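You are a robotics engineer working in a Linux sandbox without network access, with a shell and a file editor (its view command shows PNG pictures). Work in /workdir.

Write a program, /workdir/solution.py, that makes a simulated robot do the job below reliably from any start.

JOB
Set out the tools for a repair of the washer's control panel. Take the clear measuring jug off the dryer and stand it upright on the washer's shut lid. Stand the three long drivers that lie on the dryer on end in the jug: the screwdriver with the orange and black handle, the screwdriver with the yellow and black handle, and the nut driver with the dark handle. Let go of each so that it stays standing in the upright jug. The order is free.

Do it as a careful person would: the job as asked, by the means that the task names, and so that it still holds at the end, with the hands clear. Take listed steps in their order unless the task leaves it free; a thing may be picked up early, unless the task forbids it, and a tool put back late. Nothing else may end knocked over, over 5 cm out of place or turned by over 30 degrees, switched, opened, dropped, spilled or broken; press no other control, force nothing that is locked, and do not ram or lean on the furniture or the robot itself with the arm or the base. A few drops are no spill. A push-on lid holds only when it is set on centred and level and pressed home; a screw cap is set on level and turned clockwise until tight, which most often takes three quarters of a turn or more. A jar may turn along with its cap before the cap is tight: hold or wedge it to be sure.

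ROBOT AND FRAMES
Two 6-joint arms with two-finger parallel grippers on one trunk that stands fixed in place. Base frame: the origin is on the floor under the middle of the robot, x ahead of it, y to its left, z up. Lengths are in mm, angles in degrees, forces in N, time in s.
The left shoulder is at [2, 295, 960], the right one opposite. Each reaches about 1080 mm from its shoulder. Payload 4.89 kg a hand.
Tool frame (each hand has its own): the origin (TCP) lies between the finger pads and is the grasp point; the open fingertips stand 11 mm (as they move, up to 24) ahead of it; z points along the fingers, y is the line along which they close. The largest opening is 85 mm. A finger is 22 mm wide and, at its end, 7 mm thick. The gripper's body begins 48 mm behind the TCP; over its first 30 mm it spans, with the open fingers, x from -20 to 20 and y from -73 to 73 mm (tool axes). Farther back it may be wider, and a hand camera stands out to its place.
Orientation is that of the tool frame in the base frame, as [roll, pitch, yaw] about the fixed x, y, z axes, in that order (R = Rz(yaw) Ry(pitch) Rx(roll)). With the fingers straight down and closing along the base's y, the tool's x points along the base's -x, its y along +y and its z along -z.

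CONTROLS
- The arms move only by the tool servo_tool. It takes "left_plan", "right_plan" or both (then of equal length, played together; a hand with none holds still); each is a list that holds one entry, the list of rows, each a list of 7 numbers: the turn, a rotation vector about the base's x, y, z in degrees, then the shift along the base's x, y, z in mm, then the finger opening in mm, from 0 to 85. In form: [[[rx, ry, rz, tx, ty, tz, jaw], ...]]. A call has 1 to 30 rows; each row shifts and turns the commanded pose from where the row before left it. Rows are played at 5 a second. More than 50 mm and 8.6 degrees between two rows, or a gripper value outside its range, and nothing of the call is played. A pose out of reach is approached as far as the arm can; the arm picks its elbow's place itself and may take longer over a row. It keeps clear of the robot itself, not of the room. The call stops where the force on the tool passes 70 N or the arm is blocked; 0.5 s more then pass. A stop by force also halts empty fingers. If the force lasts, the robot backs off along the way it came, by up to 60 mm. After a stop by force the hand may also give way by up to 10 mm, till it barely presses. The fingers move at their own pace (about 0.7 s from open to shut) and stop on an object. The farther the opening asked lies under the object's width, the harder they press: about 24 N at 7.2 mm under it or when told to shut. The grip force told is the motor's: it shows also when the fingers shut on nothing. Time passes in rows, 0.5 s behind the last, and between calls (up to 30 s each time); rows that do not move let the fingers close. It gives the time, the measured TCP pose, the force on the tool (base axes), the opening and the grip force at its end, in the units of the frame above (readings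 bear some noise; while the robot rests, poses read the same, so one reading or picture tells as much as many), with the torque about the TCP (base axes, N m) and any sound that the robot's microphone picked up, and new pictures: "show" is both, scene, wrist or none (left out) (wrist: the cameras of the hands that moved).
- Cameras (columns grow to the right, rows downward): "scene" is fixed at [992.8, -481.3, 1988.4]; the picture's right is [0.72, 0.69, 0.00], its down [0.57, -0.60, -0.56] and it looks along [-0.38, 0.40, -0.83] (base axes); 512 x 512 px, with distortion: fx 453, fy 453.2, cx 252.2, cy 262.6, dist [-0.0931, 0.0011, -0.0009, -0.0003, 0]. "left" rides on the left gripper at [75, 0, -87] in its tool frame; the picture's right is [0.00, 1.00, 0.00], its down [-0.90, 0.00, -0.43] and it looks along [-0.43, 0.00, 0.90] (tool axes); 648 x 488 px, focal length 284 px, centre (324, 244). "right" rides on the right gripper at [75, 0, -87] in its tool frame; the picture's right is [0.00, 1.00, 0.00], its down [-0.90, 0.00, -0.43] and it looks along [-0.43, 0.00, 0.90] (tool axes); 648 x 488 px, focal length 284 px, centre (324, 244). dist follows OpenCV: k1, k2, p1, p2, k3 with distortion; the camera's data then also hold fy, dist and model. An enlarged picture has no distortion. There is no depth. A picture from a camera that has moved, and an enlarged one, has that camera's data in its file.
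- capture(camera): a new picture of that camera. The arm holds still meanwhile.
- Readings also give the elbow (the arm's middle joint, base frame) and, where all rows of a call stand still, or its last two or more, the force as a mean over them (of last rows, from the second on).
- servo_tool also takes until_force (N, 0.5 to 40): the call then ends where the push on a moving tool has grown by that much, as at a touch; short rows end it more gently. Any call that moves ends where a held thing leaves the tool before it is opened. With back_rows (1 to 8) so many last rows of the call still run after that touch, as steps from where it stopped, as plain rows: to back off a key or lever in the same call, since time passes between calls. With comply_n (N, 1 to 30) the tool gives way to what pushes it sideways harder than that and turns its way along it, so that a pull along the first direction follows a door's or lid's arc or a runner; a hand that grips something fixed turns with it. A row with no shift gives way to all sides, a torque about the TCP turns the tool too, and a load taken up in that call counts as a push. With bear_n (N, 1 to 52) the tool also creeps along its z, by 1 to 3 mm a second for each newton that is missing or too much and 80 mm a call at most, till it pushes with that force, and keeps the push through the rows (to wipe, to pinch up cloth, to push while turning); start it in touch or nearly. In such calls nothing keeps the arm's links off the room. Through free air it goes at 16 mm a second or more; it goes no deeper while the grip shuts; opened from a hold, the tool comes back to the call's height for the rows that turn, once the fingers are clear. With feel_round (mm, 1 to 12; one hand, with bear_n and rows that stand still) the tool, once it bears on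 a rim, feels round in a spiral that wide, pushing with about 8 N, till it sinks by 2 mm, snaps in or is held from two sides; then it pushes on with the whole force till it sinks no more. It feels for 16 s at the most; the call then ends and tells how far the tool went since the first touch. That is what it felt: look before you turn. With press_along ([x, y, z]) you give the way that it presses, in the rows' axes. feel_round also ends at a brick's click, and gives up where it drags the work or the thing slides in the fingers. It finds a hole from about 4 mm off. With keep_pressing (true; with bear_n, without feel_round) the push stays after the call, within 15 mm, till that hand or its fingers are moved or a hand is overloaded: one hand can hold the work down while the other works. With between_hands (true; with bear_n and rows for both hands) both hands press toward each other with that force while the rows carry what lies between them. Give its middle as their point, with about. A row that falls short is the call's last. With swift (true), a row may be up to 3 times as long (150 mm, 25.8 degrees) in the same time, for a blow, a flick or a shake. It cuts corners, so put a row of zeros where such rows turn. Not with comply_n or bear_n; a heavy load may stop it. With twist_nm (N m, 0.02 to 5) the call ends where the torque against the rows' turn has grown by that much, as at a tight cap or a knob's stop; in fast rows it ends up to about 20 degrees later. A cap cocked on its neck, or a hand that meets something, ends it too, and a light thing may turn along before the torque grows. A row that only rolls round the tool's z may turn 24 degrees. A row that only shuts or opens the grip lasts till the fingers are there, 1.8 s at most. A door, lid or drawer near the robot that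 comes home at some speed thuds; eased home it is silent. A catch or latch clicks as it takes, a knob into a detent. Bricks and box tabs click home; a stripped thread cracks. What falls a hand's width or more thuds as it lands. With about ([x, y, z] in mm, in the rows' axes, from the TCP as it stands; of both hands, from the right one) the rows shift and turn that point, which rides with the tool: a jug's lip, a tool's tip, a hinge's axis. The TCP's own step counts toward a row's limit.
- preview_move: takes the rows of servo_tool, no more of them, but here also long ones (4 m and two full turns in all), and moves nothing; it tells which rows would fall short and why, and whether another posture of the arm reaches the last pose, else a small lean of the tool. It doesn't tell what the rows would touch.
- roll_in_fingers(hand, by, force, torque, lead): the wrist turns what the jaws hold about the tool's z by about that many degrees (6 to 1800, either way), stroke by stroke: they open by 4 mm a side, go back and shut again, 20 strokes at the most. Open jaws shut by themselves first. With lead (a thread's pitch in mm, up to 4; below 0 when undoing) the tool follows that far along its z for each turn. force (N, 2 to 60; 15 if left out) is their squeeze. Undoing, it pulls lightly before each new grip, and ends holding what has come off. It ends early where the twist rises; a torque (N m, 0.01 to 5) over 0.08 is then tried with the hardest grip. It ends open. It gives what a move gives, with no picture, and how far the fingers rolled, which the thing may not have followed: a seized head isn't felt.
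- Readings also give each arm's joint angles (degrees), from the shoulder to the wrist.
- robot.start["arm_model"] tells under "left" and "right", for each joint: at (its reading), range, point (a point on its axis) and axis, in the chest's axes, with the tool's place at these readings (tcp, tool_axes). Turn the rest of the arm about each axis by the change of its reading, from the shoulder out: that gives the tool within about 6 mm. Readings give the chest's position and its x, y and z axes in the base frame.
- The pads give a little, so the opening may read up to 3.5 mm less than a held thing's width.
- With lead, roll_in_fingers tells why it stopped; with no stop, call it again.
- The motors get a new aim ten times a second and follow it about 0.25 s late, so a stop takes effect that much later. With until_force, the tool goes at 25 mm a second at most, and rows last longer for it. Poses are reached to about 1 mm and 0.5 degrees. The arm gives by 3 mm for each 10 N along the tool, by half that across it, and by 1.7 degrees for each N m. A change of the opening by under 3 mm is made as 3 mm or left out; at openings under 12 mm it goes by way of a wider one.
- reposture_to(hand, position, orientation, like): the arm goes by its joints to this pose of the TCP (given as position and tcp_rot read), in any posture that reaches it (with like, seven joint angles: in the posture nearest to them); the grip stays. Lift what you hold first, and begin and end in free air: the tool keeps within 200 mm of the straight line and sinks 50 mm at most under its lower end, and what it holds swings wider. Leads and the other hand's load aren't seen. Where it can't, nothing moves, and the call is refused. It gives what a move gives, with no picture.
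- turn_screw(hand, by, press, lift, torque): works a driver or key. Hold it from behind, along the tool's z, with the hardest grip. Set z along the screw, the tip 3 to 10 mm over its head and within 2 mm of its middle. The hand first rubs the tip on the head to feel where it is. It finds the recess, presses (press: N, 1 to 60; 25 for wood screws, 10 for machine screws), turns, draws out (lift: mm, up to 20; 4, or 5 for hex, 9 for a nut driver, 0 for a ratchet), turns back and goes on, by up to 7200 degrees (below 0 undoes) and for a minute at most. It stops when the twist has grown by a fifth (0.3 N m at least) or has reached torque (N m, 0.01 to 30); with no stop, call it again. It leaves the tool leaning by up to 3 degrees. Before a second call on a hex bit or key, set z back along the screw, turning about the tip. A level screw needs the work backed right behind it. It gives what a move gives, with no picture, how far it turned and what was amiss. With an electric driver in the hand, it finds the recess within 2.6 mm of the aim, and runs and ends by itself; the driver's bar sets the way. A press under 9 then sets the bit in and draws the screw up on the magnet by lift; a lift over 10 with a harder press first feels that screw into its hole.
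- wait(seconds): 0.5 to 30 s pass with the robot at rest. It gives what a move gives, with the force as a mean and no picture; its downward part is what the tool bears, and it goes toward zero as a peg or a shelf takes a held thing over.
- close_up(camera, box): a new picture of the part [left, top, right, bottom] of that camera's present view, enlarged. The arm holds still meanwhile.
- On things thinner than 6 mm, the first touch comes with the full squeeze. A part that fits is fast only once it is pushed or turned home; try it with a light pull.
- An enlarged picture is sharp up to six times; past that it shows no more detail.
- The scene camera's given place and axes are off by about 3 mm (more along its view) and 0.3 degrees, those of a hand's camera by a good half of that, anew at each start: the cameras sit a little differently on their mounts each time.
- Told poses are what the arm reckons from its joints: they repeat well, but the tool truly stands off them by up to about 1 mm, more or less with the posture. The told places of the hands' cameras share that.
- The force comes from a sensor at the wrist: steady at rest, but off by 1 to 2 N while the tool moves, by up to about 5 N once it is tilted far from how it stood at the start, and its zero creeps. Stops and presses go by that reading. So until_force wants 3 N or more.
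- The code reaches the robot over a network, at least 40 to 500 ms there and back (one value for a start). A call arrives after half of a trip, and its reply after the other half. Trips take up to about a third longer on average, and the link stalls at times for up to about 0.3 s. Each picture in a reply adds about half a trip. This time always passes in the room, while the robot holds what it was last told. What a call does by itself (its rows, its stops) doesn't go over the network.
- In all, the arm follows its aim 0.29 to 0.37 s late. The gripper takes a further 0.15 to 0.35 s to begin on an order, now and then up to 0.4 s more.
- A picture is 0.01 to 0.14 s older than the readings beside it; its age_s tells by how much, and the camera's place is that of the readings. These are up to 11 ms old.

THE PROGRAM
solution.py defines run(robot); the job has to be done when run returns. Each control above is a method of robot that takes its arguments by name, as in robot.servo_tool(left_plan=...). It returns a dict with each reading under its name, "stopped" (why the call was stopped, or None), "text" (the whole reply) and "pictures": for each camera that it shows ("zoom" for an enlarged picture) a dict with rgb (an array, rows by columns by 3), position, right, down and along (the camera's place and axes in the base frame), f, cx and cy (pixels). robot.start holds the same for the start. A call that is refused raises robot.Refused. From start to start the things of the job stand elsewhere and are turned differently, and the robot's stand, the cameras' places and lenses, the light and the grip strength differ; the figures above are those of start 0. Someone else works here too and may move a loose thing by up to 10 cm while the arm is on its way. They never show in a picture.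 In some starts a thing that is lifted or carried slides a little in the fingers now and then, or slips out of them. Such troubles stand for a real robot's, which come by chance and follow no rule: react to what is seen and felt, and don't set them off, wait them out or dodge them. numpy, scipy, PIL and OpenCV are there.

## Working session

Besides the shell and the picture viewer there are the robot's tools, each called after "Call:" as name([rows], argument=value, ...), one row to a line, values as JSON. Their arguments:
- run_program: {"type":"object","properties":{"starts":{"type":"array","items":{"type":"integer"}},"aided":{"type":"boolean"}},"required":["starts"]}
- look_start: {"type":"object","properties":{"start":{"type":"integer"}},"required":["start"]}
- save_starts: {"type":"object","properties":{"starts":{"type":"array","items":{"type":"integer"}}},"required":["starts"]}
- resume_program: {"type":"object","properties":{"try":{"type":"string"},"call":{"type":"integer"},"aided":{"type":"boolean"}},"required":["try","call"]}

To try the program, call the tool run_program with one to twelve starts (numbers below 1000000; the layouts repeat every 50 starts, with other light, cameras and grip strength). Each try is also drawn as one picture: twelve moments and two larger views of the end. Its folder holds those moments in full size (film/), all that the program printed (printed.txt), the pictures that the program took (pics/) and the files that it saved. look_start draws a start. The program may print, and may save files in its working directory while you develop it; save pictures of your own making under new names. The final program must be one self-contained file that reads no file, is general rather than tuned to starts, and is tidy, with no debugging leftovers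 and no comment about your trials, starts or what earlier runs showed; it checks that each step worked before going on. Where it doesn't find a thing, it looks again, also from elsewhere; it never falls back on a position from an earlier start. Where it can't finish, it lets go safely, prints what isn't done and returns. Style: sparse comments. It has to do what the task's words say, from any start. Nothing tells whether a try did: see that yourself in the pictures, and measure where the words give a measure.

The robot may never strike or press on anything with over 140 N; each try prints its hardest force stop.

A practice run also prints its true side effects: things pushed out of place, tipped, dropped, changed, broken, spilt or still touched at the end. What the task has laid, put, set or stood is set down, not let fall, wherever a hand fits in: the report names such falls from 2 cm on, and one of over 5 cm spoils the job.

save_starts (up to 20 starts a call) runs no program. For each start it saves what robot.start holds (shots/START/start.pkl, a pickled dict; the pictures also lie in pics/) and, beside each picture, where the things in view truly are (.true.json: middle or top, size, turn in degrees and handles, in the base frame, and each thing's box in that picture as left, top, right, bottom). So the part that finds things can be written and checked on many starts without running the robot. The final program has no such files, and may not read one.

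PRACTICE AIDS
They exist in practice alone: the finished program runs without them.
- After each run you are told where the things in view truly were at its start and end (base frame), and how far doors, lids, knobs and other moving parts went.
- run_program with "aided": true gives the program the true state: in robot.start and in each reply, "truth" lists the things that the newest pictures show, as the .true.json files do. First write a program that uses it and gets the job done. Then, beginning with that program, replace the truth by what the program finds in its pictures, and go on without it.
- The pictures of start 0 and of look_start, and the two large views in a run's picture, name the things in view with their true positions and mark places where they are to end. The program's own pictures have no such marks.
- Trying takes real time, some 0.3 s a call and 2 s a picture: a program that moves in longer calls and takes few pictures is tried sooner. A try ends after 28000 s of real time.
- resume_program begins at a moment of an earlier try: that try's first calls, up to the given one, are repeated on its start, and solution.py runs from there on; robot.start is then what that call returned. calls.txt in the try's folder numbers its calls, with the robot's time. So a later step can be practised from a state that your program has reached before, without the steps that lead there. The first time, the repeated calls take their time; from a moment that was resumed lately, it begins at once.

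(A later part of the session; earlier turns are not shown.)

View /tmp/m0.png

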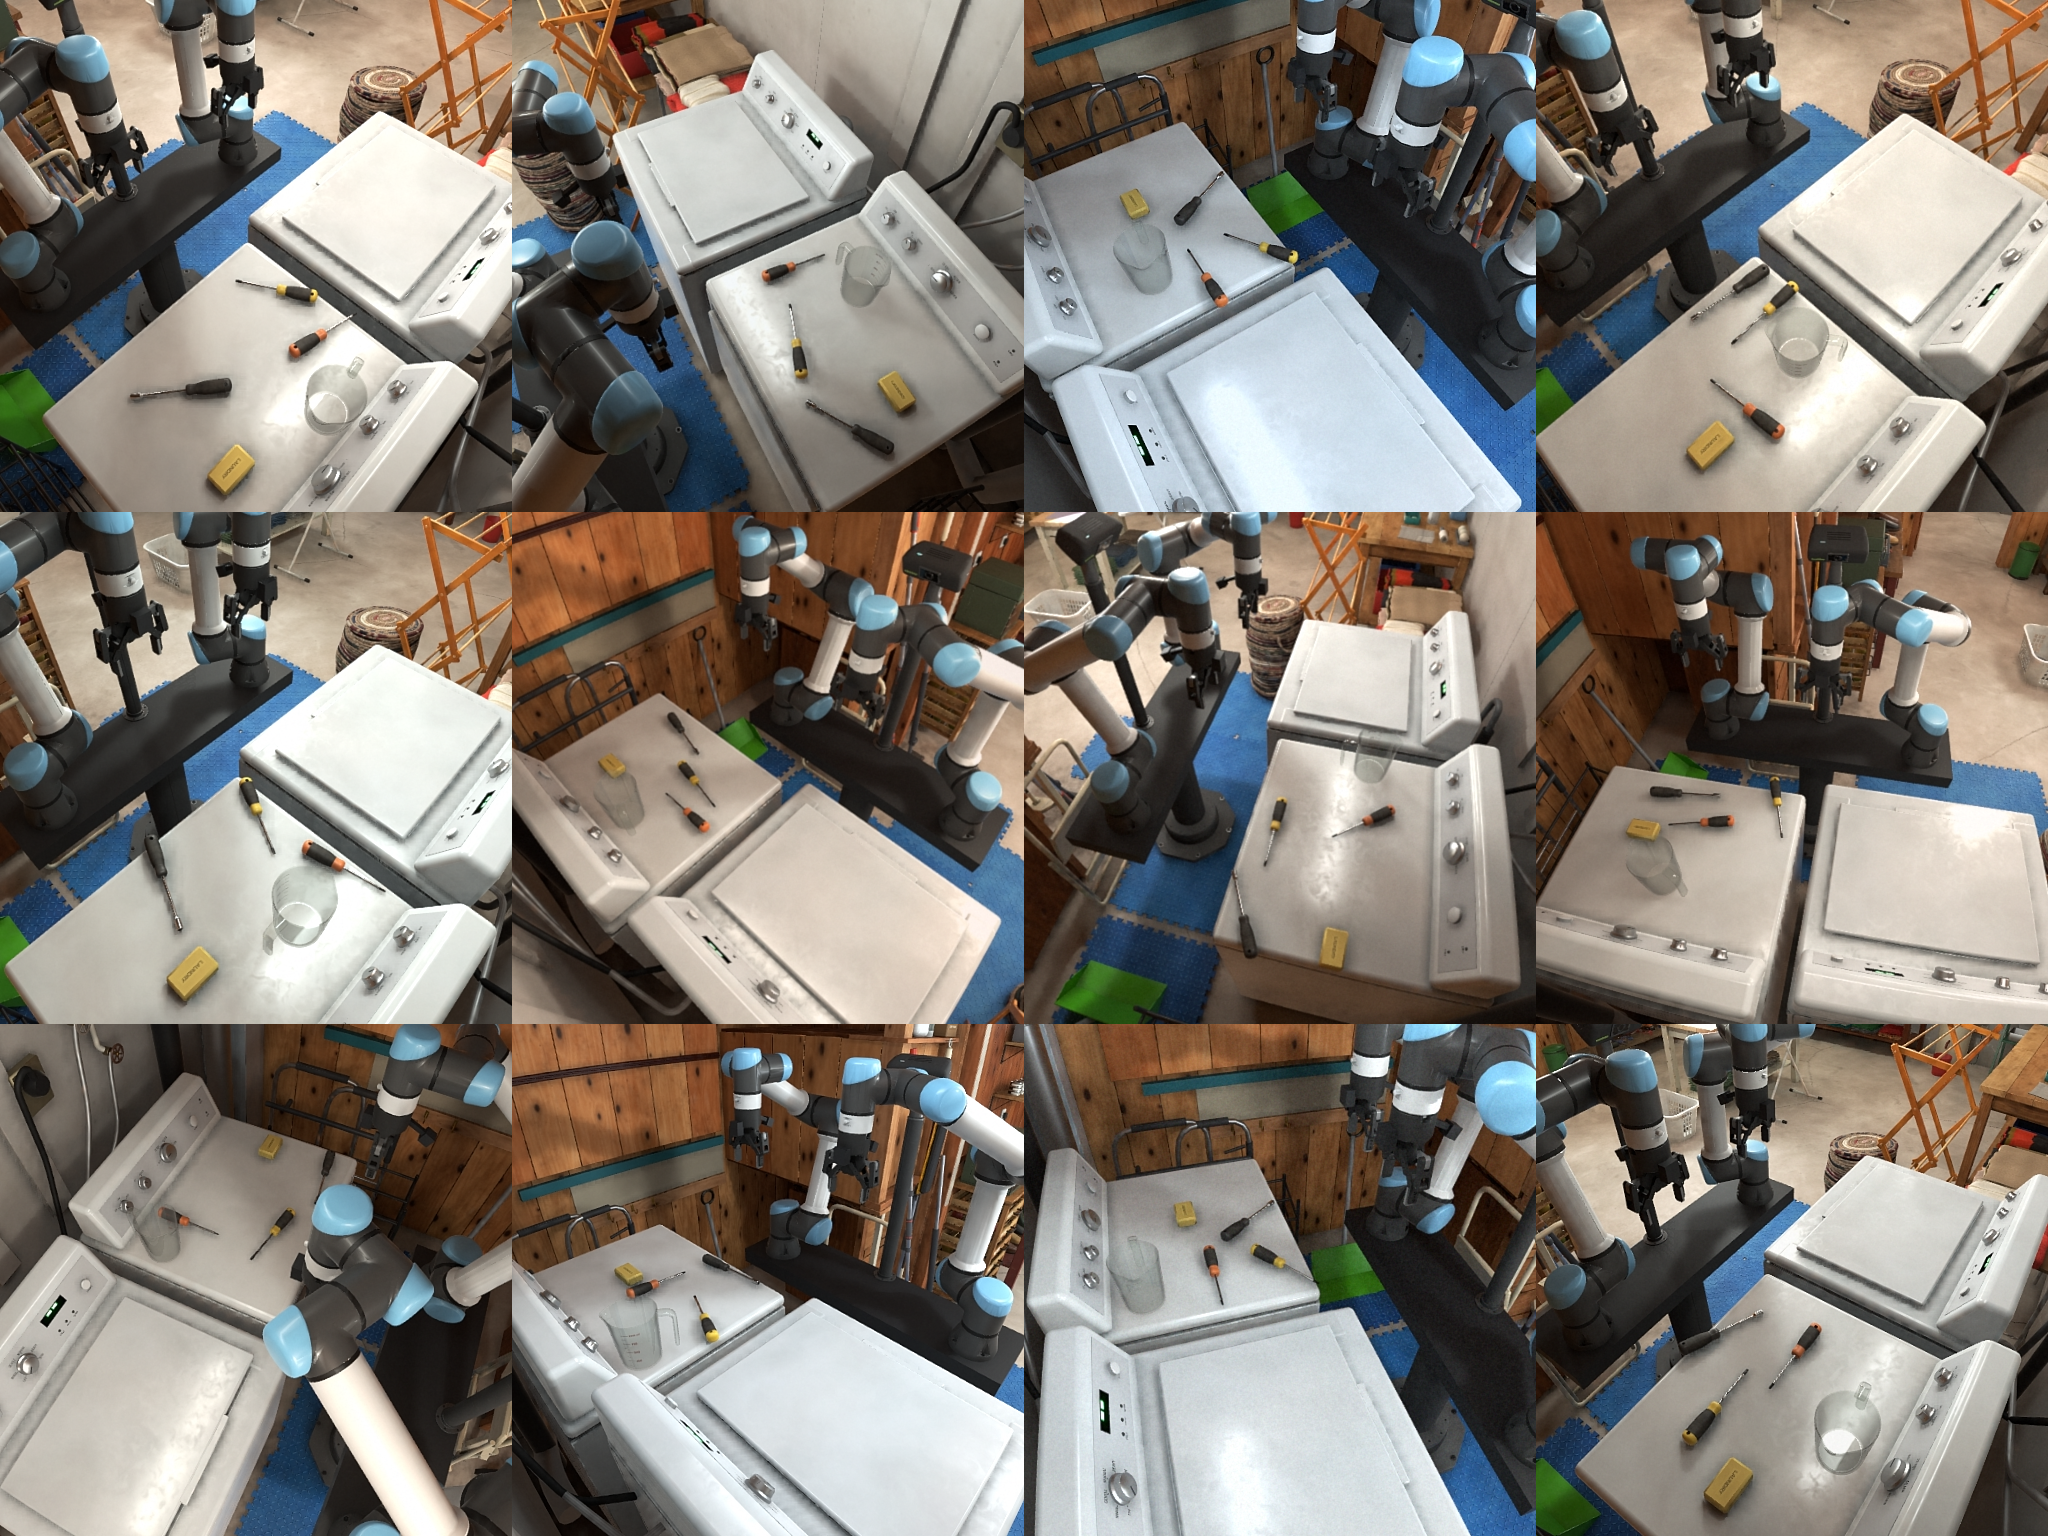

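View /tmp/m1.png

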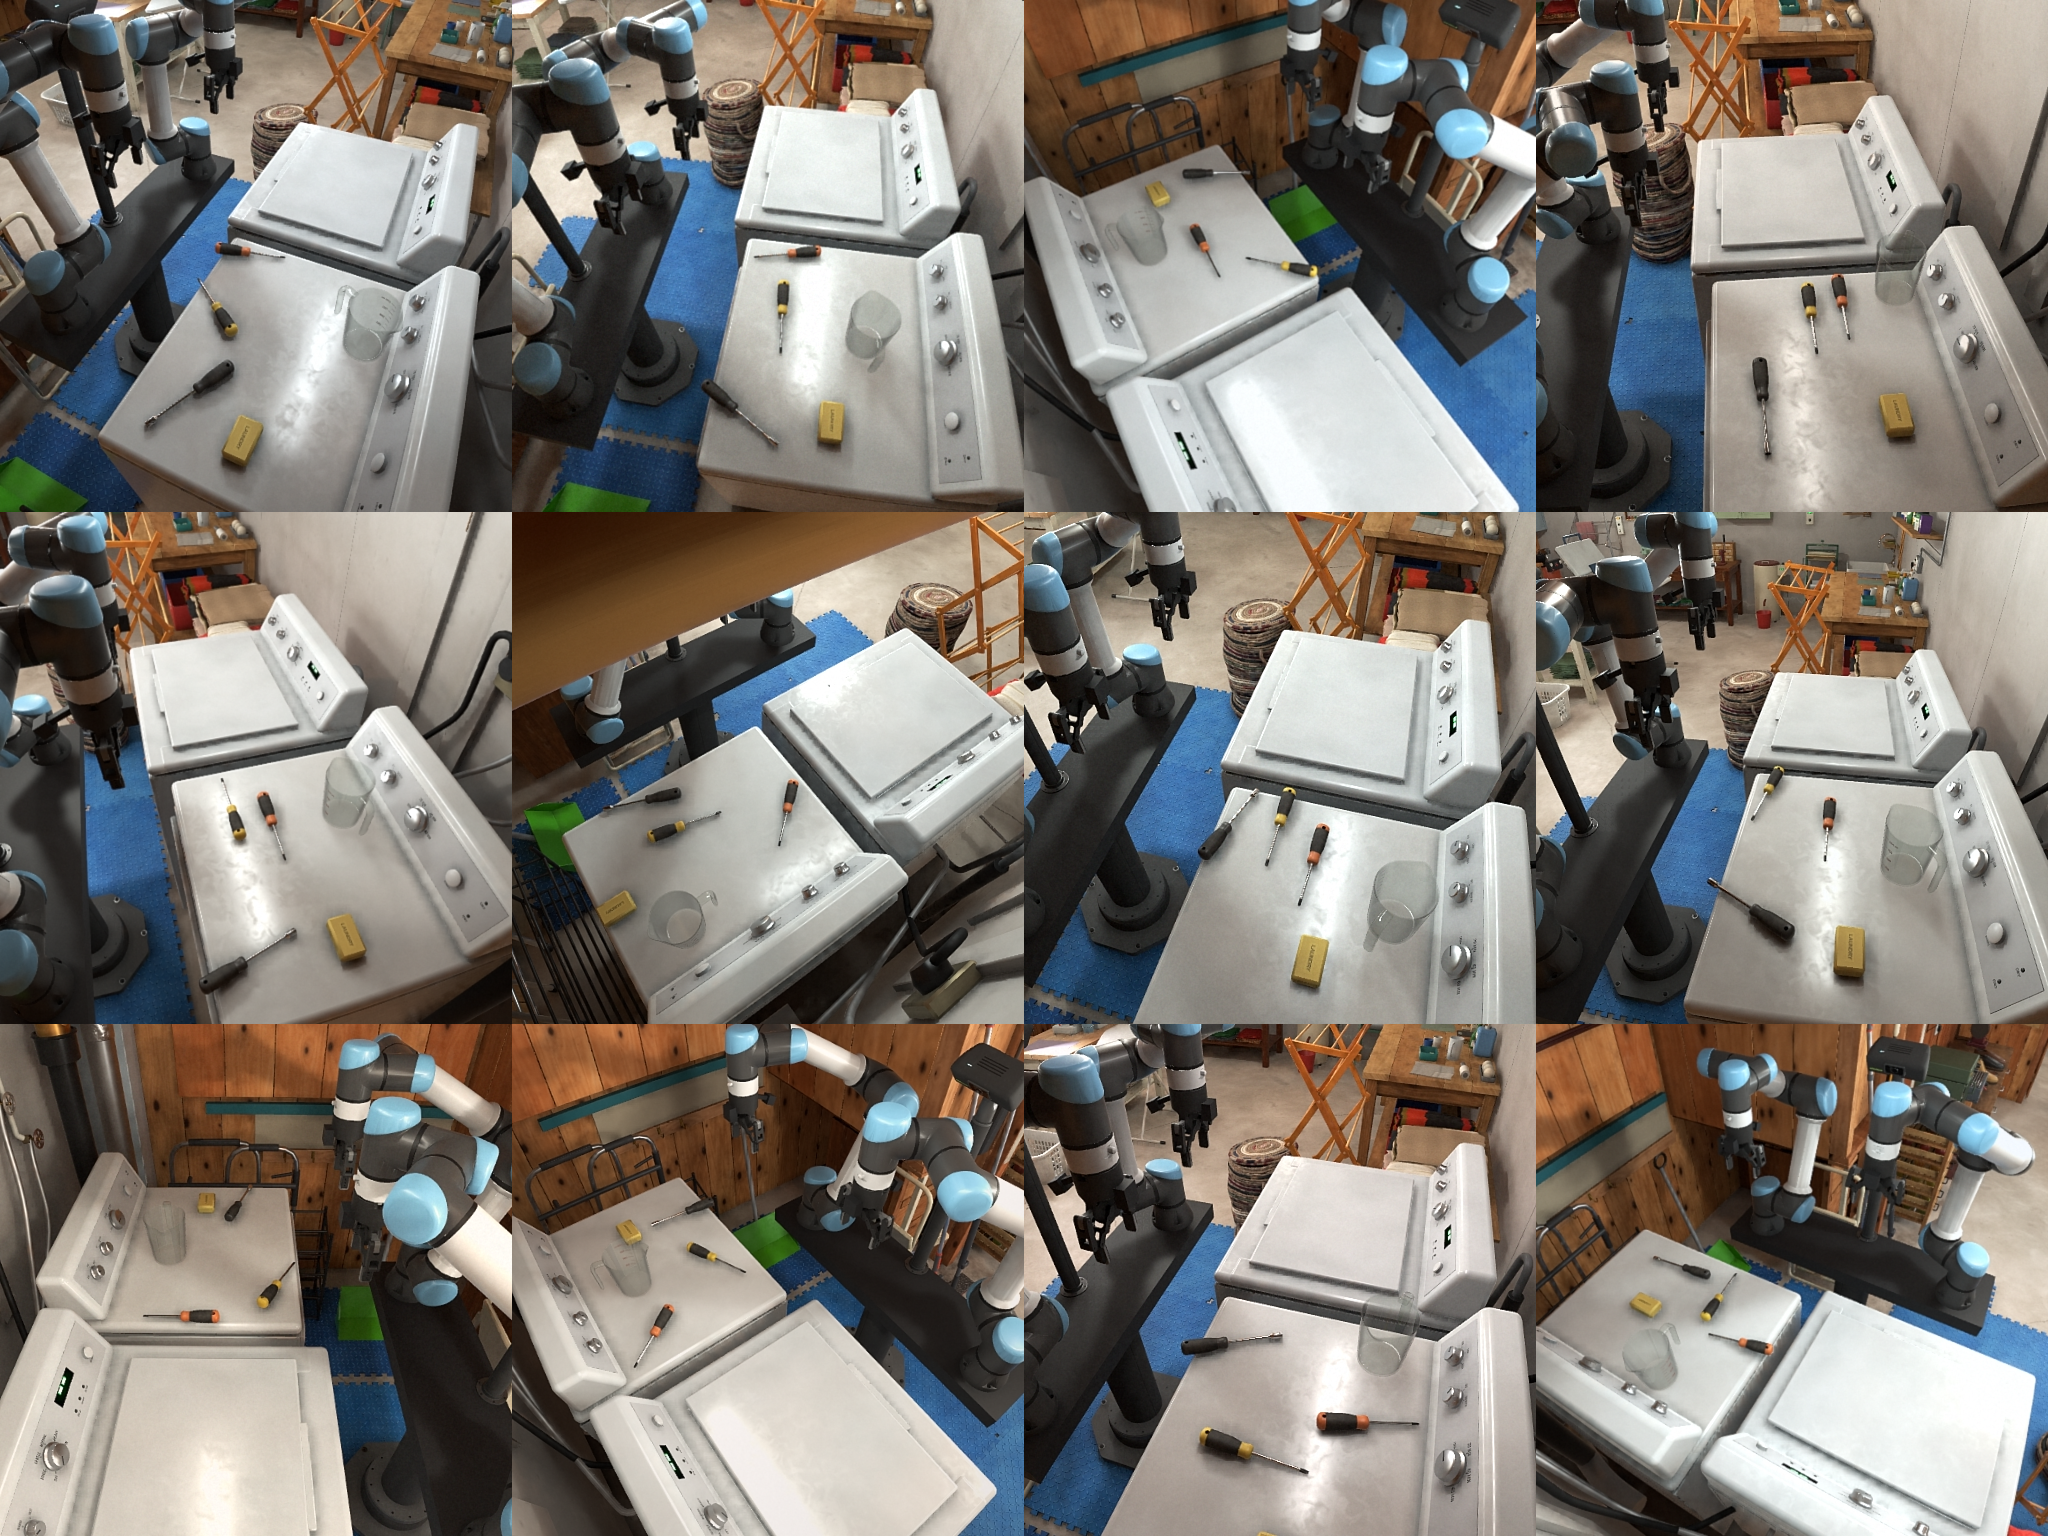

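```bash
mkdir -p /workdir/dev; cd /workdir/dev; cat > kin.py <<'EOF'
import numpy as np, cv2
from scipy.spatial.transform import Rotation as Rot
UP = np.array([0., 0., 1.])
def unit(v):
    v = np.asarray(v, float); return v / np.linalg.norm(v)
def rot(axis, deg):
    return Rot.from_rotvec(unit(axis) * np.radians(deg)).as_matrix()
def heading(deg):
    return np.array([np.cos(np.radians(deg)), np.sin(np.radians(deg)), 0.])
DOWN = np.diag([-1., 1., -1.])
def aim(az, pitch=0., roll=0.):
    return rot(UP, az) @ rot([0, 1, 0], -pitch) @ rot(UP, roll) @ DOWN
def fk(model, q, chest=np.array([0,0,960.])):
    R = np.eye(3); t = np.zeros(3)
    for at, pt, ax, a in zip(model['at'], model['point'], model['axis'], q):
        if not any(ax): continue
        r = rot(ax, a - at); pt = np.array(pt)
        t = t + R @ (pt - r @ pt); R = R @ r
    return R @ np.array(model['tcp']) + t + chest, R @ np.array(model['tool_axes']).T
def ik(side, p, R):
    m = np.array([1., 1. if side == 'right' else -1., 1.])
    x, z = R[:, 0] * m, R[:, 2] * m
    w = p * m - 242.0 * z - [60., -420., 960.]
    rho = np.hypot(w[0], w[1])
    if rho < 200: return None
    q1 = np.arctan2(w[1], w[0]) - np.arcsin(133.3 / rho)
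    r, n = np.array([np.cos(q1), np.sin(q1), 0]), np.array([-np.sin(q1), np.cos(q1), 0])
    a = unit(np.cross(n, z))
    u, v = (w + 99.7 * a) @ r, (w + 99.7 * a)[2]
    c = (u * u + v * v - 425. ** 2 - 392.2 ** 2) / (2 * 425. * 392.2)
    if abs(c) > 1: return None
    q3 = np.arccos(c)
    q2 = np.arctan2(u, v) - np.arctan2(392.2 * np.sin(q3), 425. + 392.2 * np.cos(q3))
    q4 = q2 + q3 + np.arctan2(-a[2], -a @ r)
    q5 = np.arccos(z @ n)
    q6 = np.arctan2(np.cross(a, x) @ z, a @ x)
    return np.degrees([q1, q2, 0, q3, q4, q5, q6])
if __name__ == '__main__':
    import pickle
    d = pickle.load(open('/workdir/shots/0/start.pkl', 'rb'))
    rng = np.random.default_rng(0)
    for side in ('right', 'left'):
        for k in range(4):
            q = np.array(d['arm_model'][side]['at']) + rng.uniform(-40, 40, 7); q[2] = 0
            p, R = fk(d['arm_model'][side], q)
            print(side, q.round(1), ik(side, p, R).round(1))
EOF
python3 kin.py
```

```text
Traceback (most recent call last):
  File "/workdir/dev/kin.py", line 46, in <module>
    print(side, q.round(1), ik(side, p, R).round(1))
                            ^^^^^^^^^^^^^^^^^^^^
AttributeError: 'NoneType' object has no attribute 'round'
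```

```bash
cd /workdir/dev; python3 - <<'EOF'
from kin import *
import pickle
np.set_printoptions(suppress=True,precision=1)
d = pickle.load(open('/workdir/shots/0/start.pkl', 'rb'))
rng = np.random.default_rng(0)
for side in ('right', 'left'):
    for k in range(6):
        q = np.array(d['arm_model'][side]['at']) + rng.uniform(-30, 30, 7)*(k>0); q[2] = 0
        p, R = fk(d['arm_model'][side], q)
        print(side, q, ik(side, p, R))
EOF
```

```text
right [ 17.7 -15.4   0.   78.1  62.6  90.   17.7] [ 17.8 -15.4   0.   78.1  62.7  90.   17.8]
right [ 31.5 -12.8   0.   97.   32.8 111.5 -10.3] [ 31.6 -12.8   0.   97.   32.8 111.4 -10.2]
right [ 31.5 -34.9   0.   80.6  50.6  85.4 -10.6] None
right [ -4.8  -5.2   0.   85.   55.6 119.9  46.6] [ -4.7  -5.1   0.   85.   55.6 119.8  46.7]
right [ 28.9  -6.4   0.   71.4  40.7 103.3  19.2] [ 29.   -6.4   0.   71.4  40.7 103.3  19.3]
right [  6.3 -16.3   0.  104.1  54.1  94.3   7. ] [  6.5 -16.2   0.  104.1  54.1  94.2   7.1]
left [25.  -7.2  0.  71.7 64.6 90.  25. ] [25.1 -7.1  0.  71.7 64.7 90.  25.1]
left [45.  10.1  0.  94.3 38.1 80.2  4. ] [45.1 10.1  0.  94.3 38.2 80.1  4.1]
left [22.1 10.6  0.  44.9 58.9 71.9  0.5] [22.1 10.6  0.  44.8 59.  71.9  0.6]
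left [ 29.8 -19.2   0.   53.7  91.1  81.9   1.3] None
left [32.8 18.5  0.  99.  64.6 85.5 32.2] [32.8 18.5  0.  99.  64.6 85.5 32.3]
left [54.7 19.8  0.  87.2 64.5 91.8 42.2] [54.8 19.8  0.  87.2 64.5 91.7 42.2]
```

```bash
cd /workdir/dev; cat > explore1.py <<'EOF'
import pickle
def project(pic, P):
    d = np.atleast_2d(P) - pic['position']
    z = d @ pic['along']; x = d @ pic['right'] / z; y = d @ pic['down'] / z
    if 'dist' in pic:
        k1, k2, p1, p2, k3 = pic['dist']; r = x*x + y*y; g = 1 + r*(k1 + r*(k2 + r*k3))
        x, y = x*g + 2*p1*x*y + p2*(r + 2*x*x), y*g + p1*(r + 2*y*y) + 2*p2*x*y
    return np.stack([pic['f']*x + pic['cx'], pic.get('fy', pic['f'])*y + pic['cy']], -1)
class B:
    def __init__(s, robot):
        s.r = robot; s.now = dict(robot.start); s.model = robot.start['arm_model']
    def pose(s, side):
        return np.array(s.now[side + '_position']), Rot.from_euler('xyz', s.now[side + '_tcp_rot'], degrees=True).as_matrix()
    def play(s, side, poses, jaw, **kw):
        p, R = s.pose(side); rows = []
        for p2, R2 in poses:
            rows.append([*np.degrees(Rot.from_matrix(R2 @ R.T).as_rotvec()), *(p2 - p), jaw]); p, R = p2, R2
        rows = np.round(rows, 3).tolist()
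        for i in range(0, len(rows), 30):
            r = s.r.servo_tool(**{side + '_plan': [rows[i:i+30]]}, **kw); s.now.update(r)
            if r['stopped']: print('STOP', r['text']); break
        return r
    def line(s, side, p2, R2, jaw=85, step=35, **kw):
        p, R = s.pose(side); v = Rot.from_matrix(R2 @ R.T).as_rotvec()
        n = int(max(np.linalg.norm(p2 - p) / step, np.degrees(np.linalg.norm(v)) / 7)) + 1
        r = s.play(side, [(p + (p2 - p)*k/n, Rot.from_rotvec(v*k/n).as_matrix() @ R) for k in range(1, n+1)], jaw, **kw)
        print('err', (s.pose(side)[0] - p2).round(1), s.now[side + '_joint angles'], s.now['t'])
        return r
def run(robot):
    b = B(robot)
    T = {t['name']: t for t in robot.start['truth']} if isinstance(robot.start['truth'], list) else {t['name']: t for t in robot.start['truth']['things']}
    jug = np.array(T['measuring jug']['centre'], float)
    def zoom(cam, pic, P, half):
        u, v = project(pic, P)[0]
        r = robot.close_up(camera=cam, box=[int(u-half), int(v-half), int(u+half), int(v+half)])
        print(r['text']); print({k: (v if k != 'rgb' else v.shape) for k, v in r['pictures']['zoom'].items()})
    zoom('scene', robot.start['pictures']['scene'], jug, 70)
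    r = b.line('right', np.array([520., -250, 1330]), aim(0, 15), show='wrist'); print(r['text'])
    zoom('right', r['pictures']['right'], jug, 80)
    zoom('right', r['pictures']['right'], T['flat screwdriver']['centre'], 80)
    zoom('right', r['pictures']['right'], T['nut driver']['centre'], 80)
    zoom('right', r['pictures']['right'], T['cross screwdriver']['centre'], 80)
    r = b.line('right', np.array([760., jug[1], 1230]), aim(0, 40), show='wrist')
    zoom('right', r['pictures']['right'], jug, 130)
    r = b.line('right', np.array([650., jug[1], 1130]), aim(0, 65), show='wrist')
    zoom('right', r['pictures']['right'], jug, 100)
    r = b.line('left', np.array([520., 400, 1330]), aim(0, 15), show='both')
    r = robot.preview_move(right_plan=[[[0,0,0,400,0,0,85],[0,0,0,400,0,0,85]]]); print(r)
EOF
cat kin.py | sed '/^if __name__/,$d' > ../solution.py; cat explore1.py >> ../solution.py
```

```text
(no output)
```

Call:
run_program(starts=[0], aided=true)

```text
start 0: the program ran to its end; ended at 12 s after 12 calls; force stops 0; side effects: none; picture: runs/003_start0/film.png
truly, at the start (base frame, mm): measuring jug middle [919.0, -155.0, 1044.0], turned 96.0 degrees; washer lid middle [683.0, 449.0, 985.0], turned to -0.0 degrees (shut 0.0, open 104.0); cross screwdriver middle [797.0, -23.0, 987.0], turned 77.0 degrees; flat screwdriver middle [629.0, -14.0, 987.0], turned -151.0 degrees; nut driver middle [653.0, -359.0, 987.0], turned -129.0 degrees
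truly, at the end (base frame, mm): measuring jug middle [919.0, -155.0, 1044.0], turned 96.0 degrees; washer lid middle [683.0, 449.0, 985.0], turned to -0.0 degrees (shut 0.0, open 104.0); cross screwdriver middle [797.0, -23.0, 987.0], turned 77.0 degrees; flat screwdriver middle [629.0, -14.0, 987.0], turned -151.0 degrees; nut driver middle [653.0, -359.0, 987.0], turned -129.0 degrees; laundry soap bar middle [853.0, -400.0, 987.0], turned -90.0 degrees; dryer wrinkle care dial middle [1004.0, -156.0, 1058.0], turned to 0.0 degrees (shut 0.0, open 60.0); dryer heat dial middle [1004.0, -56.0, 1058.0], turned to 0.0 degrees (shut 0.0, open 120.0); dryer timer dial middle [1004.0, -296.0, 1058.0], turned to -0.0 degrees (shut 0.0, open 180.0)
truly, parts that move: washer lid turns from 0 (shut) to 104 (open) degrees: -0 at the start, -0 to -0 on the way, -0 at the end; dryer wrinkle care dial turns from 0 (shut) to 60 (open) degrees: 0 at the start, 0 to 0 on the way, 0 at the end; dryer heat dial turns from 0 (shut) to 120 (open) degrees: 0 at the start, 0 to 0 on the way, 0 at the end; dryer timer dial turns from 0 (shut) to 180 (open) degrees: -0 at the start, -0 to -0 on the way, -0 at the end; dryer start button slides from 0 (shut) to 5 (open) mm: -0 at the start, -0 to -0 on the way, -0 at the end
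its own
{'position': array([ 539.3, -155.2, 1097.4]), 'right': array([-0.0022,  1.    , -0.003 ]), 'down': array([-0.0131,  0.003 ,  0.9999]), 'along': array([0.9999, 0.0023, 0.0131]), 'f': 693.5, 'cx': 326.4, 'cy': 353.8, 'age_s': 0.054, 'rgb': (488, 648, 3)}
err [-0.2 -0.1 -0.3] [-16.9, -10.8, 0.0, 76.6, 80.1, 85.5, -16.4] 11.4
{'stopped': None, 'text': 'right hand would fall short: row 2 (row 2: joint 3 at its end (1 is at the shoulder); short by 363.0 mm and 0.0 degrees; no clear posture reaches the last pose from here)', 'right hand would fall short': 'row 2 (row 2: joint 3 at its end (1 is at the shoulder); short by 363.0 mm and 0.0 degrees; no clear posture reaches the last pose from here)', 'truth': [{'name': 'measuring jug', 'centre': [919.0, -155.0, 1044.0], 'size': [173.0, 120.0, 145.0], 'yaw': 96.0, 'tilt': 0, 'foot_top_z': [972.0, 1117.0], 'handles': [[911.0, -75.0, 1052.0]]}, {'name': 'washer lid', 'centre': [683.0, 449.0, 985.0], 'handles': [[476.0, 450.0, 987.0]], 'moves': 'turns', 'axis': [0.0, 1.0, 0.0], 'pivot': [888.0, 450.0, 984.0], 'now': -0.0, 'shut_open': [0.0, 104.0]}, {'name': 'cross screwdriver', 'centre': [797.0, -23.0, 987.0], 'size': [204.0, 34.0, 31.0], 'yaw': 77.0, 'tilt': 0, 'foot_top_z': [972.0, 1003.0], 'handles': [[784.0, -78.0, 987.0]]}, {'name': 'flat screwdriver', 'centre': [629.0, -14.0, 987.0], 'size': [214.0, 34.0, 31.0], 'yaw': -151.0, 'tilt': 0, 'foot_top_z': [972.0, 1003.0], 'handles': [[682.0, 15.0, 987.0]]}, {'name': 'nut driver', 'centre': [653.0, -359.0, 987.0], 'size': [229.0, 34.0, 30.0], 'yaw': -129.0, 'tilt': 0, 'foot_top_z': [972.0, 1002.0], 'handles': [[696.0, -307.0, 987.0]]}, {'name': 'laundry soap bar', 'centre': [853.0, -400.0, 987.0], 'size': [90.0, 56.0, 30.0], 'yaw': -90.0, 'tilt': 0, 'foot_top_z': [972.0, 1002.0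]}, {'name': 'dryer wrinkle care dial', 'centre': [1004.0, -156.0, 1058.0], 'handles': [[1000.0, -156.0, 1060.0]], 'moves': 'turns', 'axis': [0.9, 0.0, -0.43], 'pivot': [1014.0, -156.0, 1054.0], 'now': 0.0, 'shut_open': [0.0, 60.0]}, {'name': 'dryer heat dial', 'centre': [1004.0, -56.0, 1058.0], 'handles': [[1000.0, -56.0, 1060.0]], 'moves': 'turns', 'axis': [0.9, 0.0, -0.43], 'pivot': [1014.0, -56.0, 1054.0], 'now': 0.0, 'shut_open': [0.0, 120.0]}, {'name': 'dryer timer dial', 'centre': [1004.0, -296.0, 1058.0], 'handles': [[1000.0, -296.0, 1060.0]], 'moves': 'turns', 'axis': [0.9, 0.0, -0.43], 'pivot': [1014.0, -296.0, 1054.0], 'now': -0.0, 'shut_open': [0.0, 180.0]}], 'pictures': {}}
```

```bash
cd /workdir; ls runs/003_start0 runs/003_start0/*/; cat runs/003_start0/calls.txt | cut -c1-200; head -60 runs/003_start0/printed.txt | cut -c1-400
cat > dev/montage.py <<'EOF'
import sys
from PIL import Image, ImageDraw
def montage(files, out, cols=3, w=648, h=488):
    rows = (len(files) + cols - 1)//cols
    im = Image.new('RGB', (w*cols, h*rows))
    for i, f in enumerate(files):
        a = Image.open(f).convert('RGB') if isinstance(f, str) else Image.fromarray(f)
        a.thumbnail((w, h))
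        if isinstance(f, str): ImageDraw.Draw(a).text((3, 3), '/'.join(f.split('/')[-3:]), fill=(255, 0, 255))
        im.paste(a, (w*(i % cols), h*(i//cols)))
    im.save(out)
if __name__ == '__main__':
    cols = int(sys.argv[2]); w = int(sys.argv[3])
    montage(sys.argv[4:], sys.argv[1], cols, w, w*488//648)
EOF
python3 dev/montage.py /tmp/a.png 3 648 runs/003_start0/pics/*.png
```

```text
runs/003_start0:
calls.txt
film
film.png
pics
printed.txt
solution.py

runs/003_start0/film/:
00_0s.png
01_0s.png
02_6s.png
03_6s.png
04_6s.png
05_6s.png
06_11s.png
07_11s.png
08_11s.png
09_11s.png
10_12s.png
11_12s.png

runs/003_start0/pics/:
000_left.json
000_left.png
000_right.json
000_right.png
000_scene.json
000_scene.png
001_zoom.json
001_zoom.png
002_right.json
002_right.png
003_zoom.json
003_zoom.png
004_zoom.json
004_zoom.png
005_zoom.json
005_zoom.png
006_zoom.json
006_zoom.png
007_right.json
007_right.png
009_zoom.json
009_zoom.png
010_right.json
010_right.png
011_zoom.json
011_zoom.png
012_left.json
012_left.png
012_scene.json
012_scene.png
1 0.1 s close_up
2 2.3 s servo_tool
3 2.6 s close_up
4 2.9 s close_up
5 3.2 s close_up
6 3.5 s close_up
7 6.1 s servo_tool
8 6.4 s close_up
9 8.4 s servo_tool
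10 8.6 s close_up
11 11.4 s servo_tool
12 11.8 s preview_move
3.49 times; it has an f, cx and cy of its own
{'position': array([ 992.8, -481.3, 1988.4]), 'right': array([0.7232, 0.6906, 0.    ]), 'down': array([ 0.5744, -0.6016, -0.5551]), 'along': array([-0.3834,  0.4015, -0.8318]), 'f': 1580.4, 'cx': -34.8, 'cy': -225.2, 'age_s': 0.062, 'rgb': (512, 512, 3)}
err [-0.3  0.4 -0.3] [5.0, -6.1, 0.0, 72.7, 81.3, 91.1, 4.7] 2.3
t: 2.3
left_position: [367.0, 128.8, 1308.1]
left_tcp_rot: [180.0, 0.1, 180.0]
left_force: [0.1, 0.2, -0.1]
left_torque: [-0.04, 0.01, 0.01]
left_grip_width: 85.2
left_grasp_force: 0.1
left_joint angles: [25.0, -7.2, 0.0, 71.7, 64.6, 90.0, 25.0]
left_elbow: [9.2, 435.9, 1382.1]
right_position: [519.7, -249.6, 1329.7]
right_tcp_rot: [179.9, 14.7, -179.8]
right_force: [0.9, -0.6, -0.5]
right_torque: [0.05, 0.09, 0.01]
right_grip_width: 85.2
right_grasp_force: 0.0
right_joint angles: [5.0, -6.1, 0.0, 72.7, 81.3, 91.1, 4.7]
right_elbow: [14.1, -417.0, 1382.9]
right joints allow a turn about the tool's z of: [170.0, -180.0]
chest position: [0.2, -0.0, 960.1]
chest axes: [[1.0, 0.0, -0.0001], [0.0, 1.0, 0.0], [0.0001, 0.0, 1.0]]
3.05 times; it has an f, cx and cy of its own
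{'position': array([ 424. , -249.3, 1394.8]), 'right': array([-0.0022,  1.    ,  0.0015]), 'down': array([7.612e-01, 6.000e-04, 6.485e-01]), 'along': array([ 0.6485,  0.0025, -0.7612]), 'f': 866.9, 'cx': 189.8, 'cy': 24.4, 'age_s': 0.022, 'rgb': (488, 648, 3)}
3.05 times; it has an f, cx and cy of its own
{'position': array([ 423.8, -249.3, 1394.7]), 'right': array([-0.002 ,  1.    ,  0.0017]), 'down': array([7.609e-01, 5.000e-04, 6.489e-01]), 'along': array([ 0.6489,  0.0026, -0.7609]), 'f': 866.9, 'cx': -130.4, 'cy': 454.4, 'age_s': 0.022, 'rgb': (488, 648, 3)}
3.05 times; it has an f, cx and cy of its own
{'position': array([ 423.8, -249.3, 1394.7]), 'right': array([-0.002 ,  1.    ,  0.0017]), 'down': array([7.610e-01, 5.000e-04, 6.488e-01]), 'along': array([ 0.6488,  0.0026, -0.761 ]), 'f': 866.9, 'cx': 534.5, 'cy': 414.8, 'age_s': 0.045, 'rgb': (488, 648, 3)}
3.05 times; it has an f, cx and cy of its own
{'position': array([ 423.8, -249.3, 1394.7]), 'right': array([-0.002 ,  1.    ,  0.0017]), 'down': array([7.610e-01, 4.000e-04, 6.488e-01]), 'along': array([ 0.6488,  0.0026, -0.761 ]), 'f': 866.9, 'cx': -26.8, 'cy': 213.5, 'age_s': 0.044, 'rgb': (488, 648, 3)}
err [-0.8 -0.1  0.4] [13.2, 16.5, 0.0, 75.6, 131.3, 98.7, 10.4] 6.1
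1.88 times; it has an f, cx and cy of its own
{'position': array([ 645.2, -154.1, 1248.5]), 'right': array([ 0.0045,  1.    , -0.0011]), 'down': array([ 4.124e-01, -8.000e-04,  9.110e-01]), 'along': array([ 0.911 , -0.0045, -0.4124]), 'f': 533.5, 'cx': 324.0, 'cy': 362.2, 'age_s': 0.041, 'rgb': (488, 648, 3)}
err [ 0.4 -0.7 -0.8] [18.3, 10.7, 0.0, 116.5, 191.3, 106.5, 7.7] 8.4
2.44 times; it has an f, cx and cy of its own
{'position': array([ 539.3, -155.2, 1097.4]), 'right': array([-0.0022,  1.    , -0.003 ]), 'down': array([-0.0131,  0.003 ,  0.9999]), 'along': array([0.9999, 0.0023, 0.0131]), 'f': 693.5, 'cx': 326.4, 'cy': 353.8, 'age_s': 0.054, 'rgb': (488, 648, 3)}
err [-0.2 -0.1 -0.3] [-16.9, -10.8, 0.0, 76.6, 80.1, 85.5, -16.4] 11.4
{'stopped': None, 'text': 'right hand would fall short: row 2 (row 2: joint 3 at its end (1 is at the shoulder); short by 363.0 mm and 0.0 degrees; no clear posture reaches the last pose from here)', 'right hand would fall short': 'row 2 (row 2: joint 3 at its end (1 is at the shoulder); short by 363.0 mm and 0.0 degrees; no clear posture reaches the last pose from here)', 'truth': [{'name': 'meas
```

View /tmp/a.png

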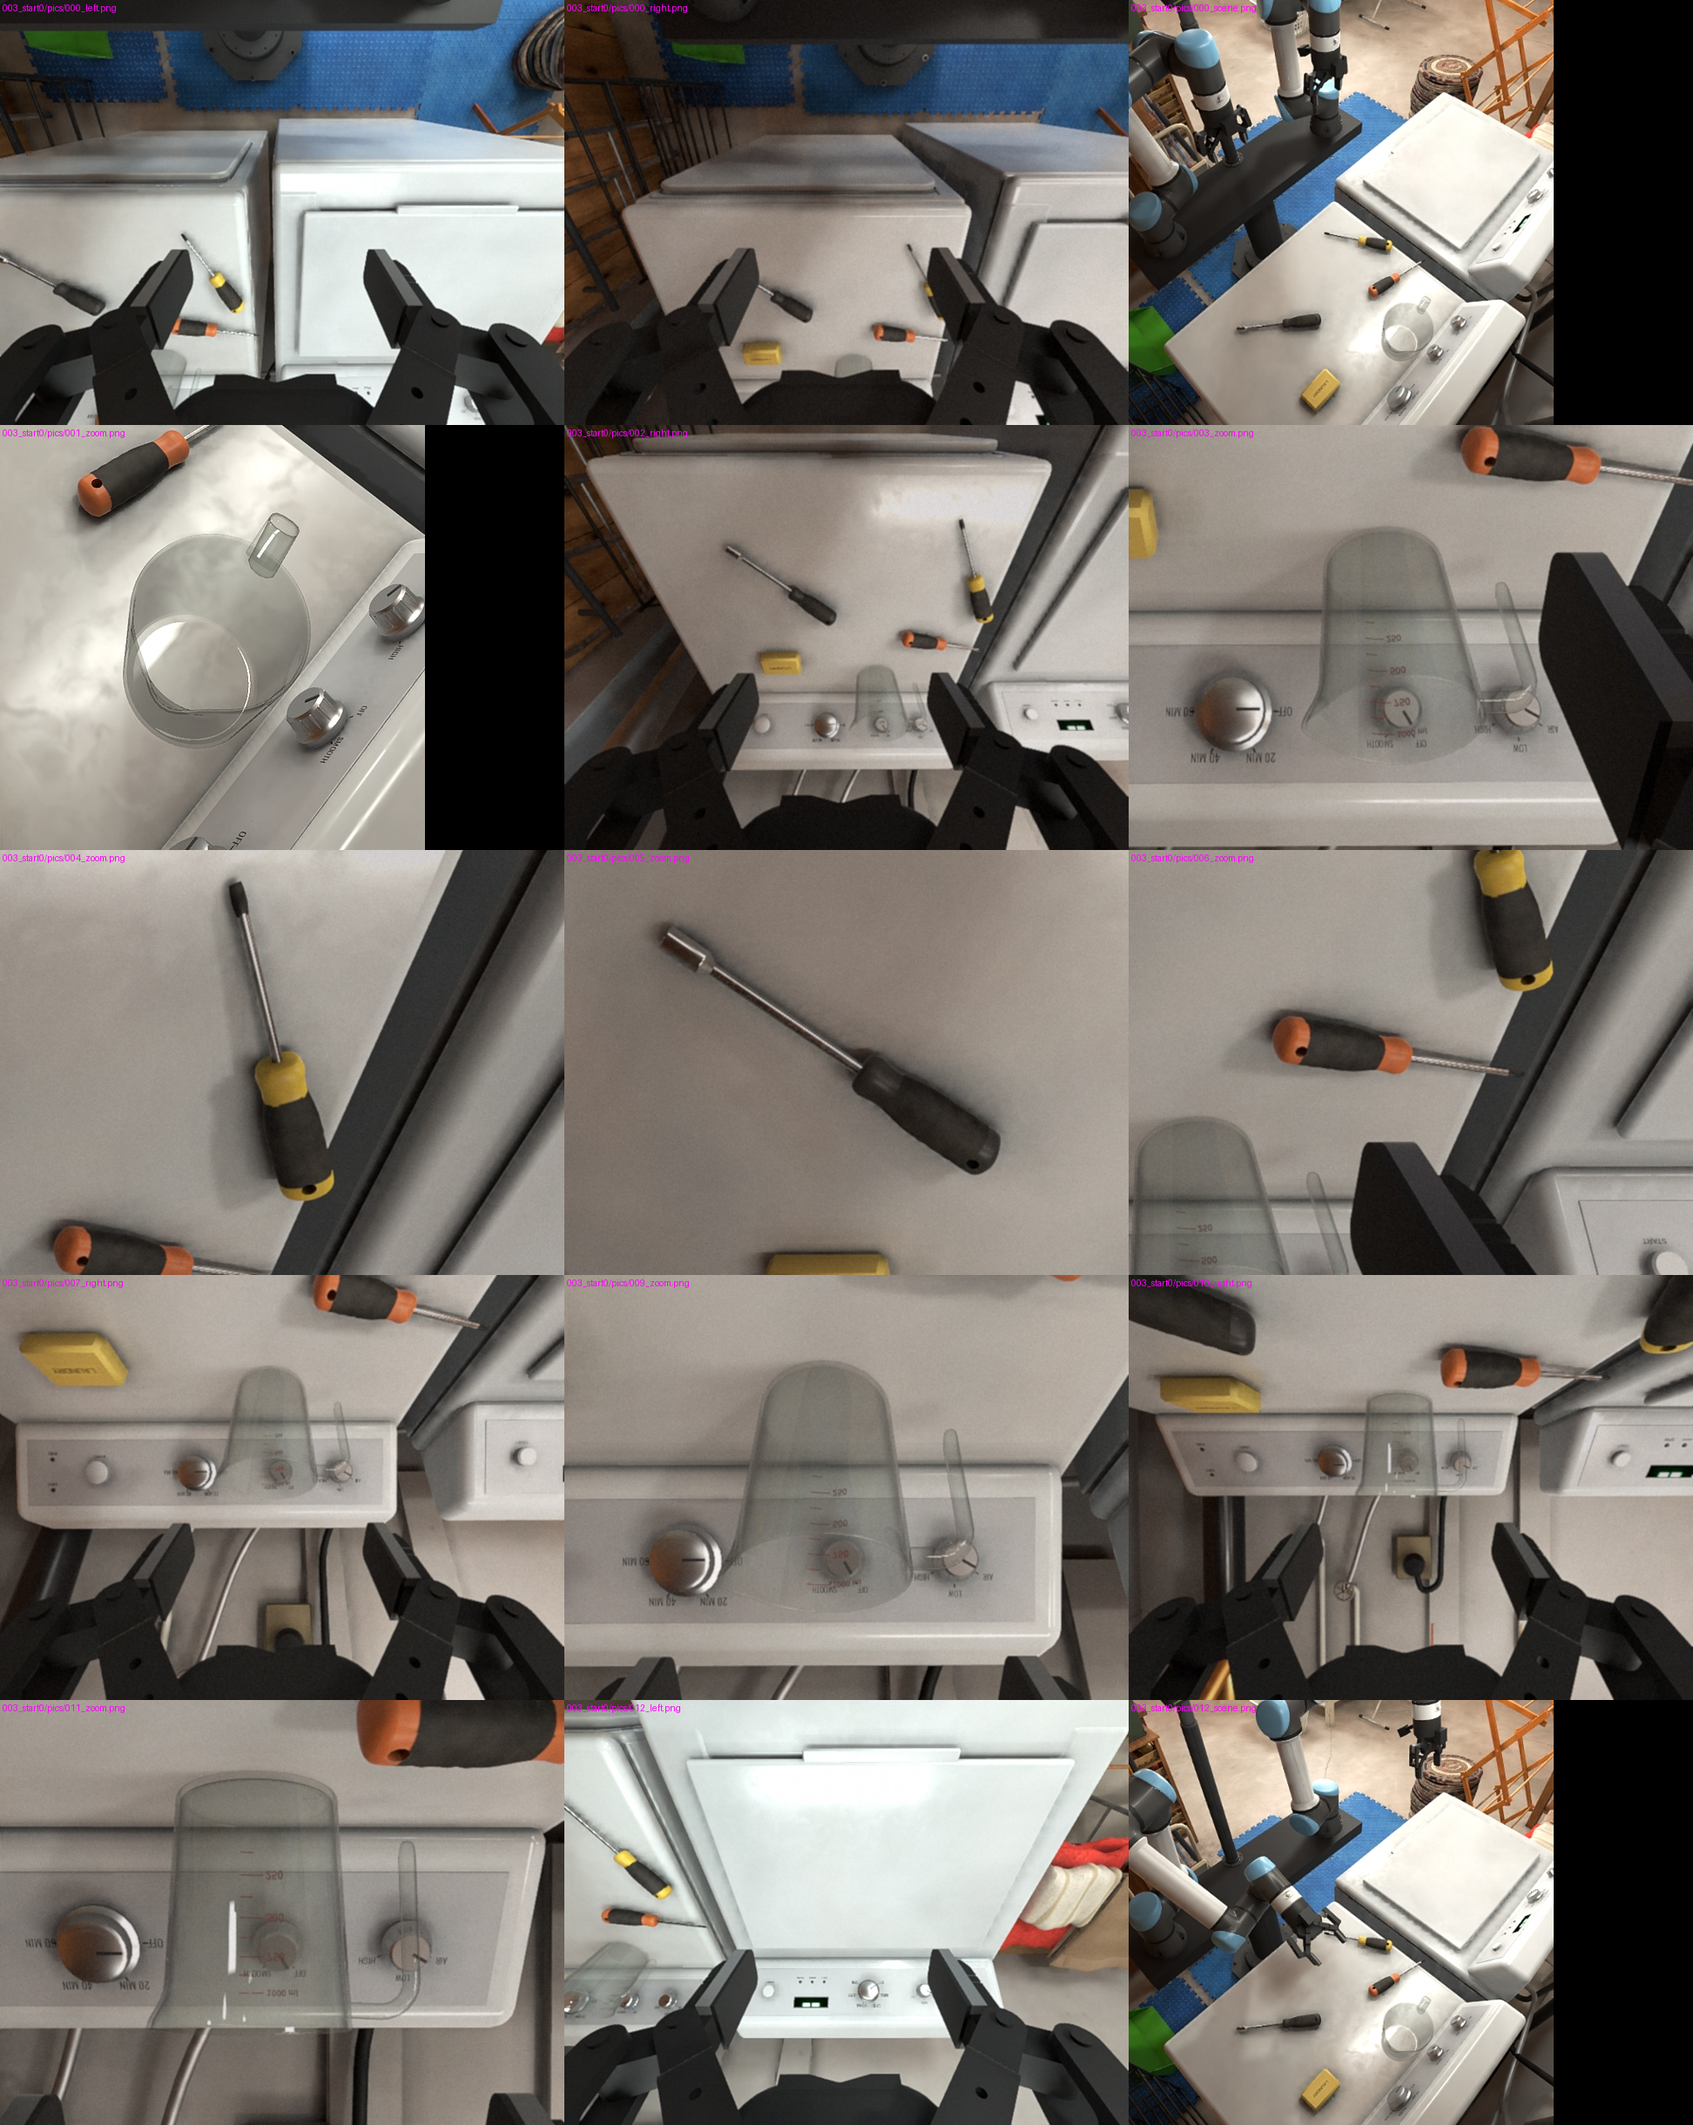

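```bash
cd /workdir/dev; cat > io_.py <<'EOF'
import json, numpy as np, cv2
from PIL import Image
def load(path):
    path = path[:-4] if path.endswith('.png') else path
    p = json.load(open(path + '.json'))
    for k in ('position', 'right', 'down', 'along', 'dist'):
        if k in p: p[k] = np.array(p[k], float)
    p['rgb'] = np.array(Image.open(path + '.png').convert('RGB'))
    return p
def project(pic, P):
    d = np.asarray(P, float) - pic['position']
    z = d @ pic['along']; x = d @ pic['right'] / z; y = d @ pic['down'] / z
    if 'dist' in pic:
        k1, k2, p1, p2, k3 = pic['dist']; r = x*x + y*y; g = 1 + r*(k1 + r*(k2 + r*k3))
        x, y = x*g + 2*p1*x*y + p2*(r + 2*x*x), y*g + p1*(r + 2*y*y) + 2*p2*x*y
    return np.stack([pic['f']*x + pic['cx'], pic.get('fy', pic['f'])*y + pic['cy']], -1)
def rect(pic, o, a, b, na, nb, s):
    u, v = np.meshgrid(np.arange(na)*s, np.arange(nb)*s)
    P = np.asarray(o, float) + u[..., None]*np.asarray(a, float) + v[..., None]*np.asarray(b, float)
    m = (project(pic, P) - 0.5).astype(np.float32)
    return cv2.remap(pic['rgb'], m[..., 0], m[..., 1], cv2.INTER_LINEAR)
def gridded(im, x0, y0, s, step, sy=1):
    im = im.copy()
    for x in range(int(np.ceil(x0/step))*step, int(x0 + im.shape[1]*s), step):
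        c = int(round((x - x0)/s)); im[::4, min(c, im.shape[1]-1)] = (0, 0, 255); cv2.putText(im, str(x), (c+1, 10), 0, .35, (255, 0, 0))
    for k in range(-200, 200):
        y = k*step; c = int(round((y - y0)*sy/s))
        if 0 <= c < im.shape[0]: im[c, ::4] = (0, 0, 255); cv2.putText(im, str(y), (1, c-1), 0, .35, (255, 0, 0))
    return im
EOF
python3 - <<'EOF'
from io_ import *
R='/workdir/runs/003_start0/pics/'
p=load(R+'011_zoom')
h=np.array([np.cos(np.radians(96)),np.sin(np.radians(96)),0])
a=rect(p,np.array([921,-169,972+160.])-90*h,h,[0,0,-1],800,700,.25)
a=gridded(a,-90,160,.25,20,-1)
out=[]
for f,c,y in (('004',(629,-14),-151),('005',(653,-359),-129),('006',(797,-23),77)):
    p=load(R+f+'_zoom'); h=np.array([np.cos(np.radians(y)),np.sin(np.radians(y)),0]); n=np.cross([0,0,1],h)
    b=rect(p,np.array([*c,987.])-125*h-29*n,h,n,1000,233,.25)
    out.append(gridded(b,-125,-29,.25,20))
b=np.vstack(out+[np.zeros((1,1000,3),np.uint8)])
Image.fromarray(np.hstack([a,b])).save('/tmp/a.png')
EOF
```

```text
(no output)
```

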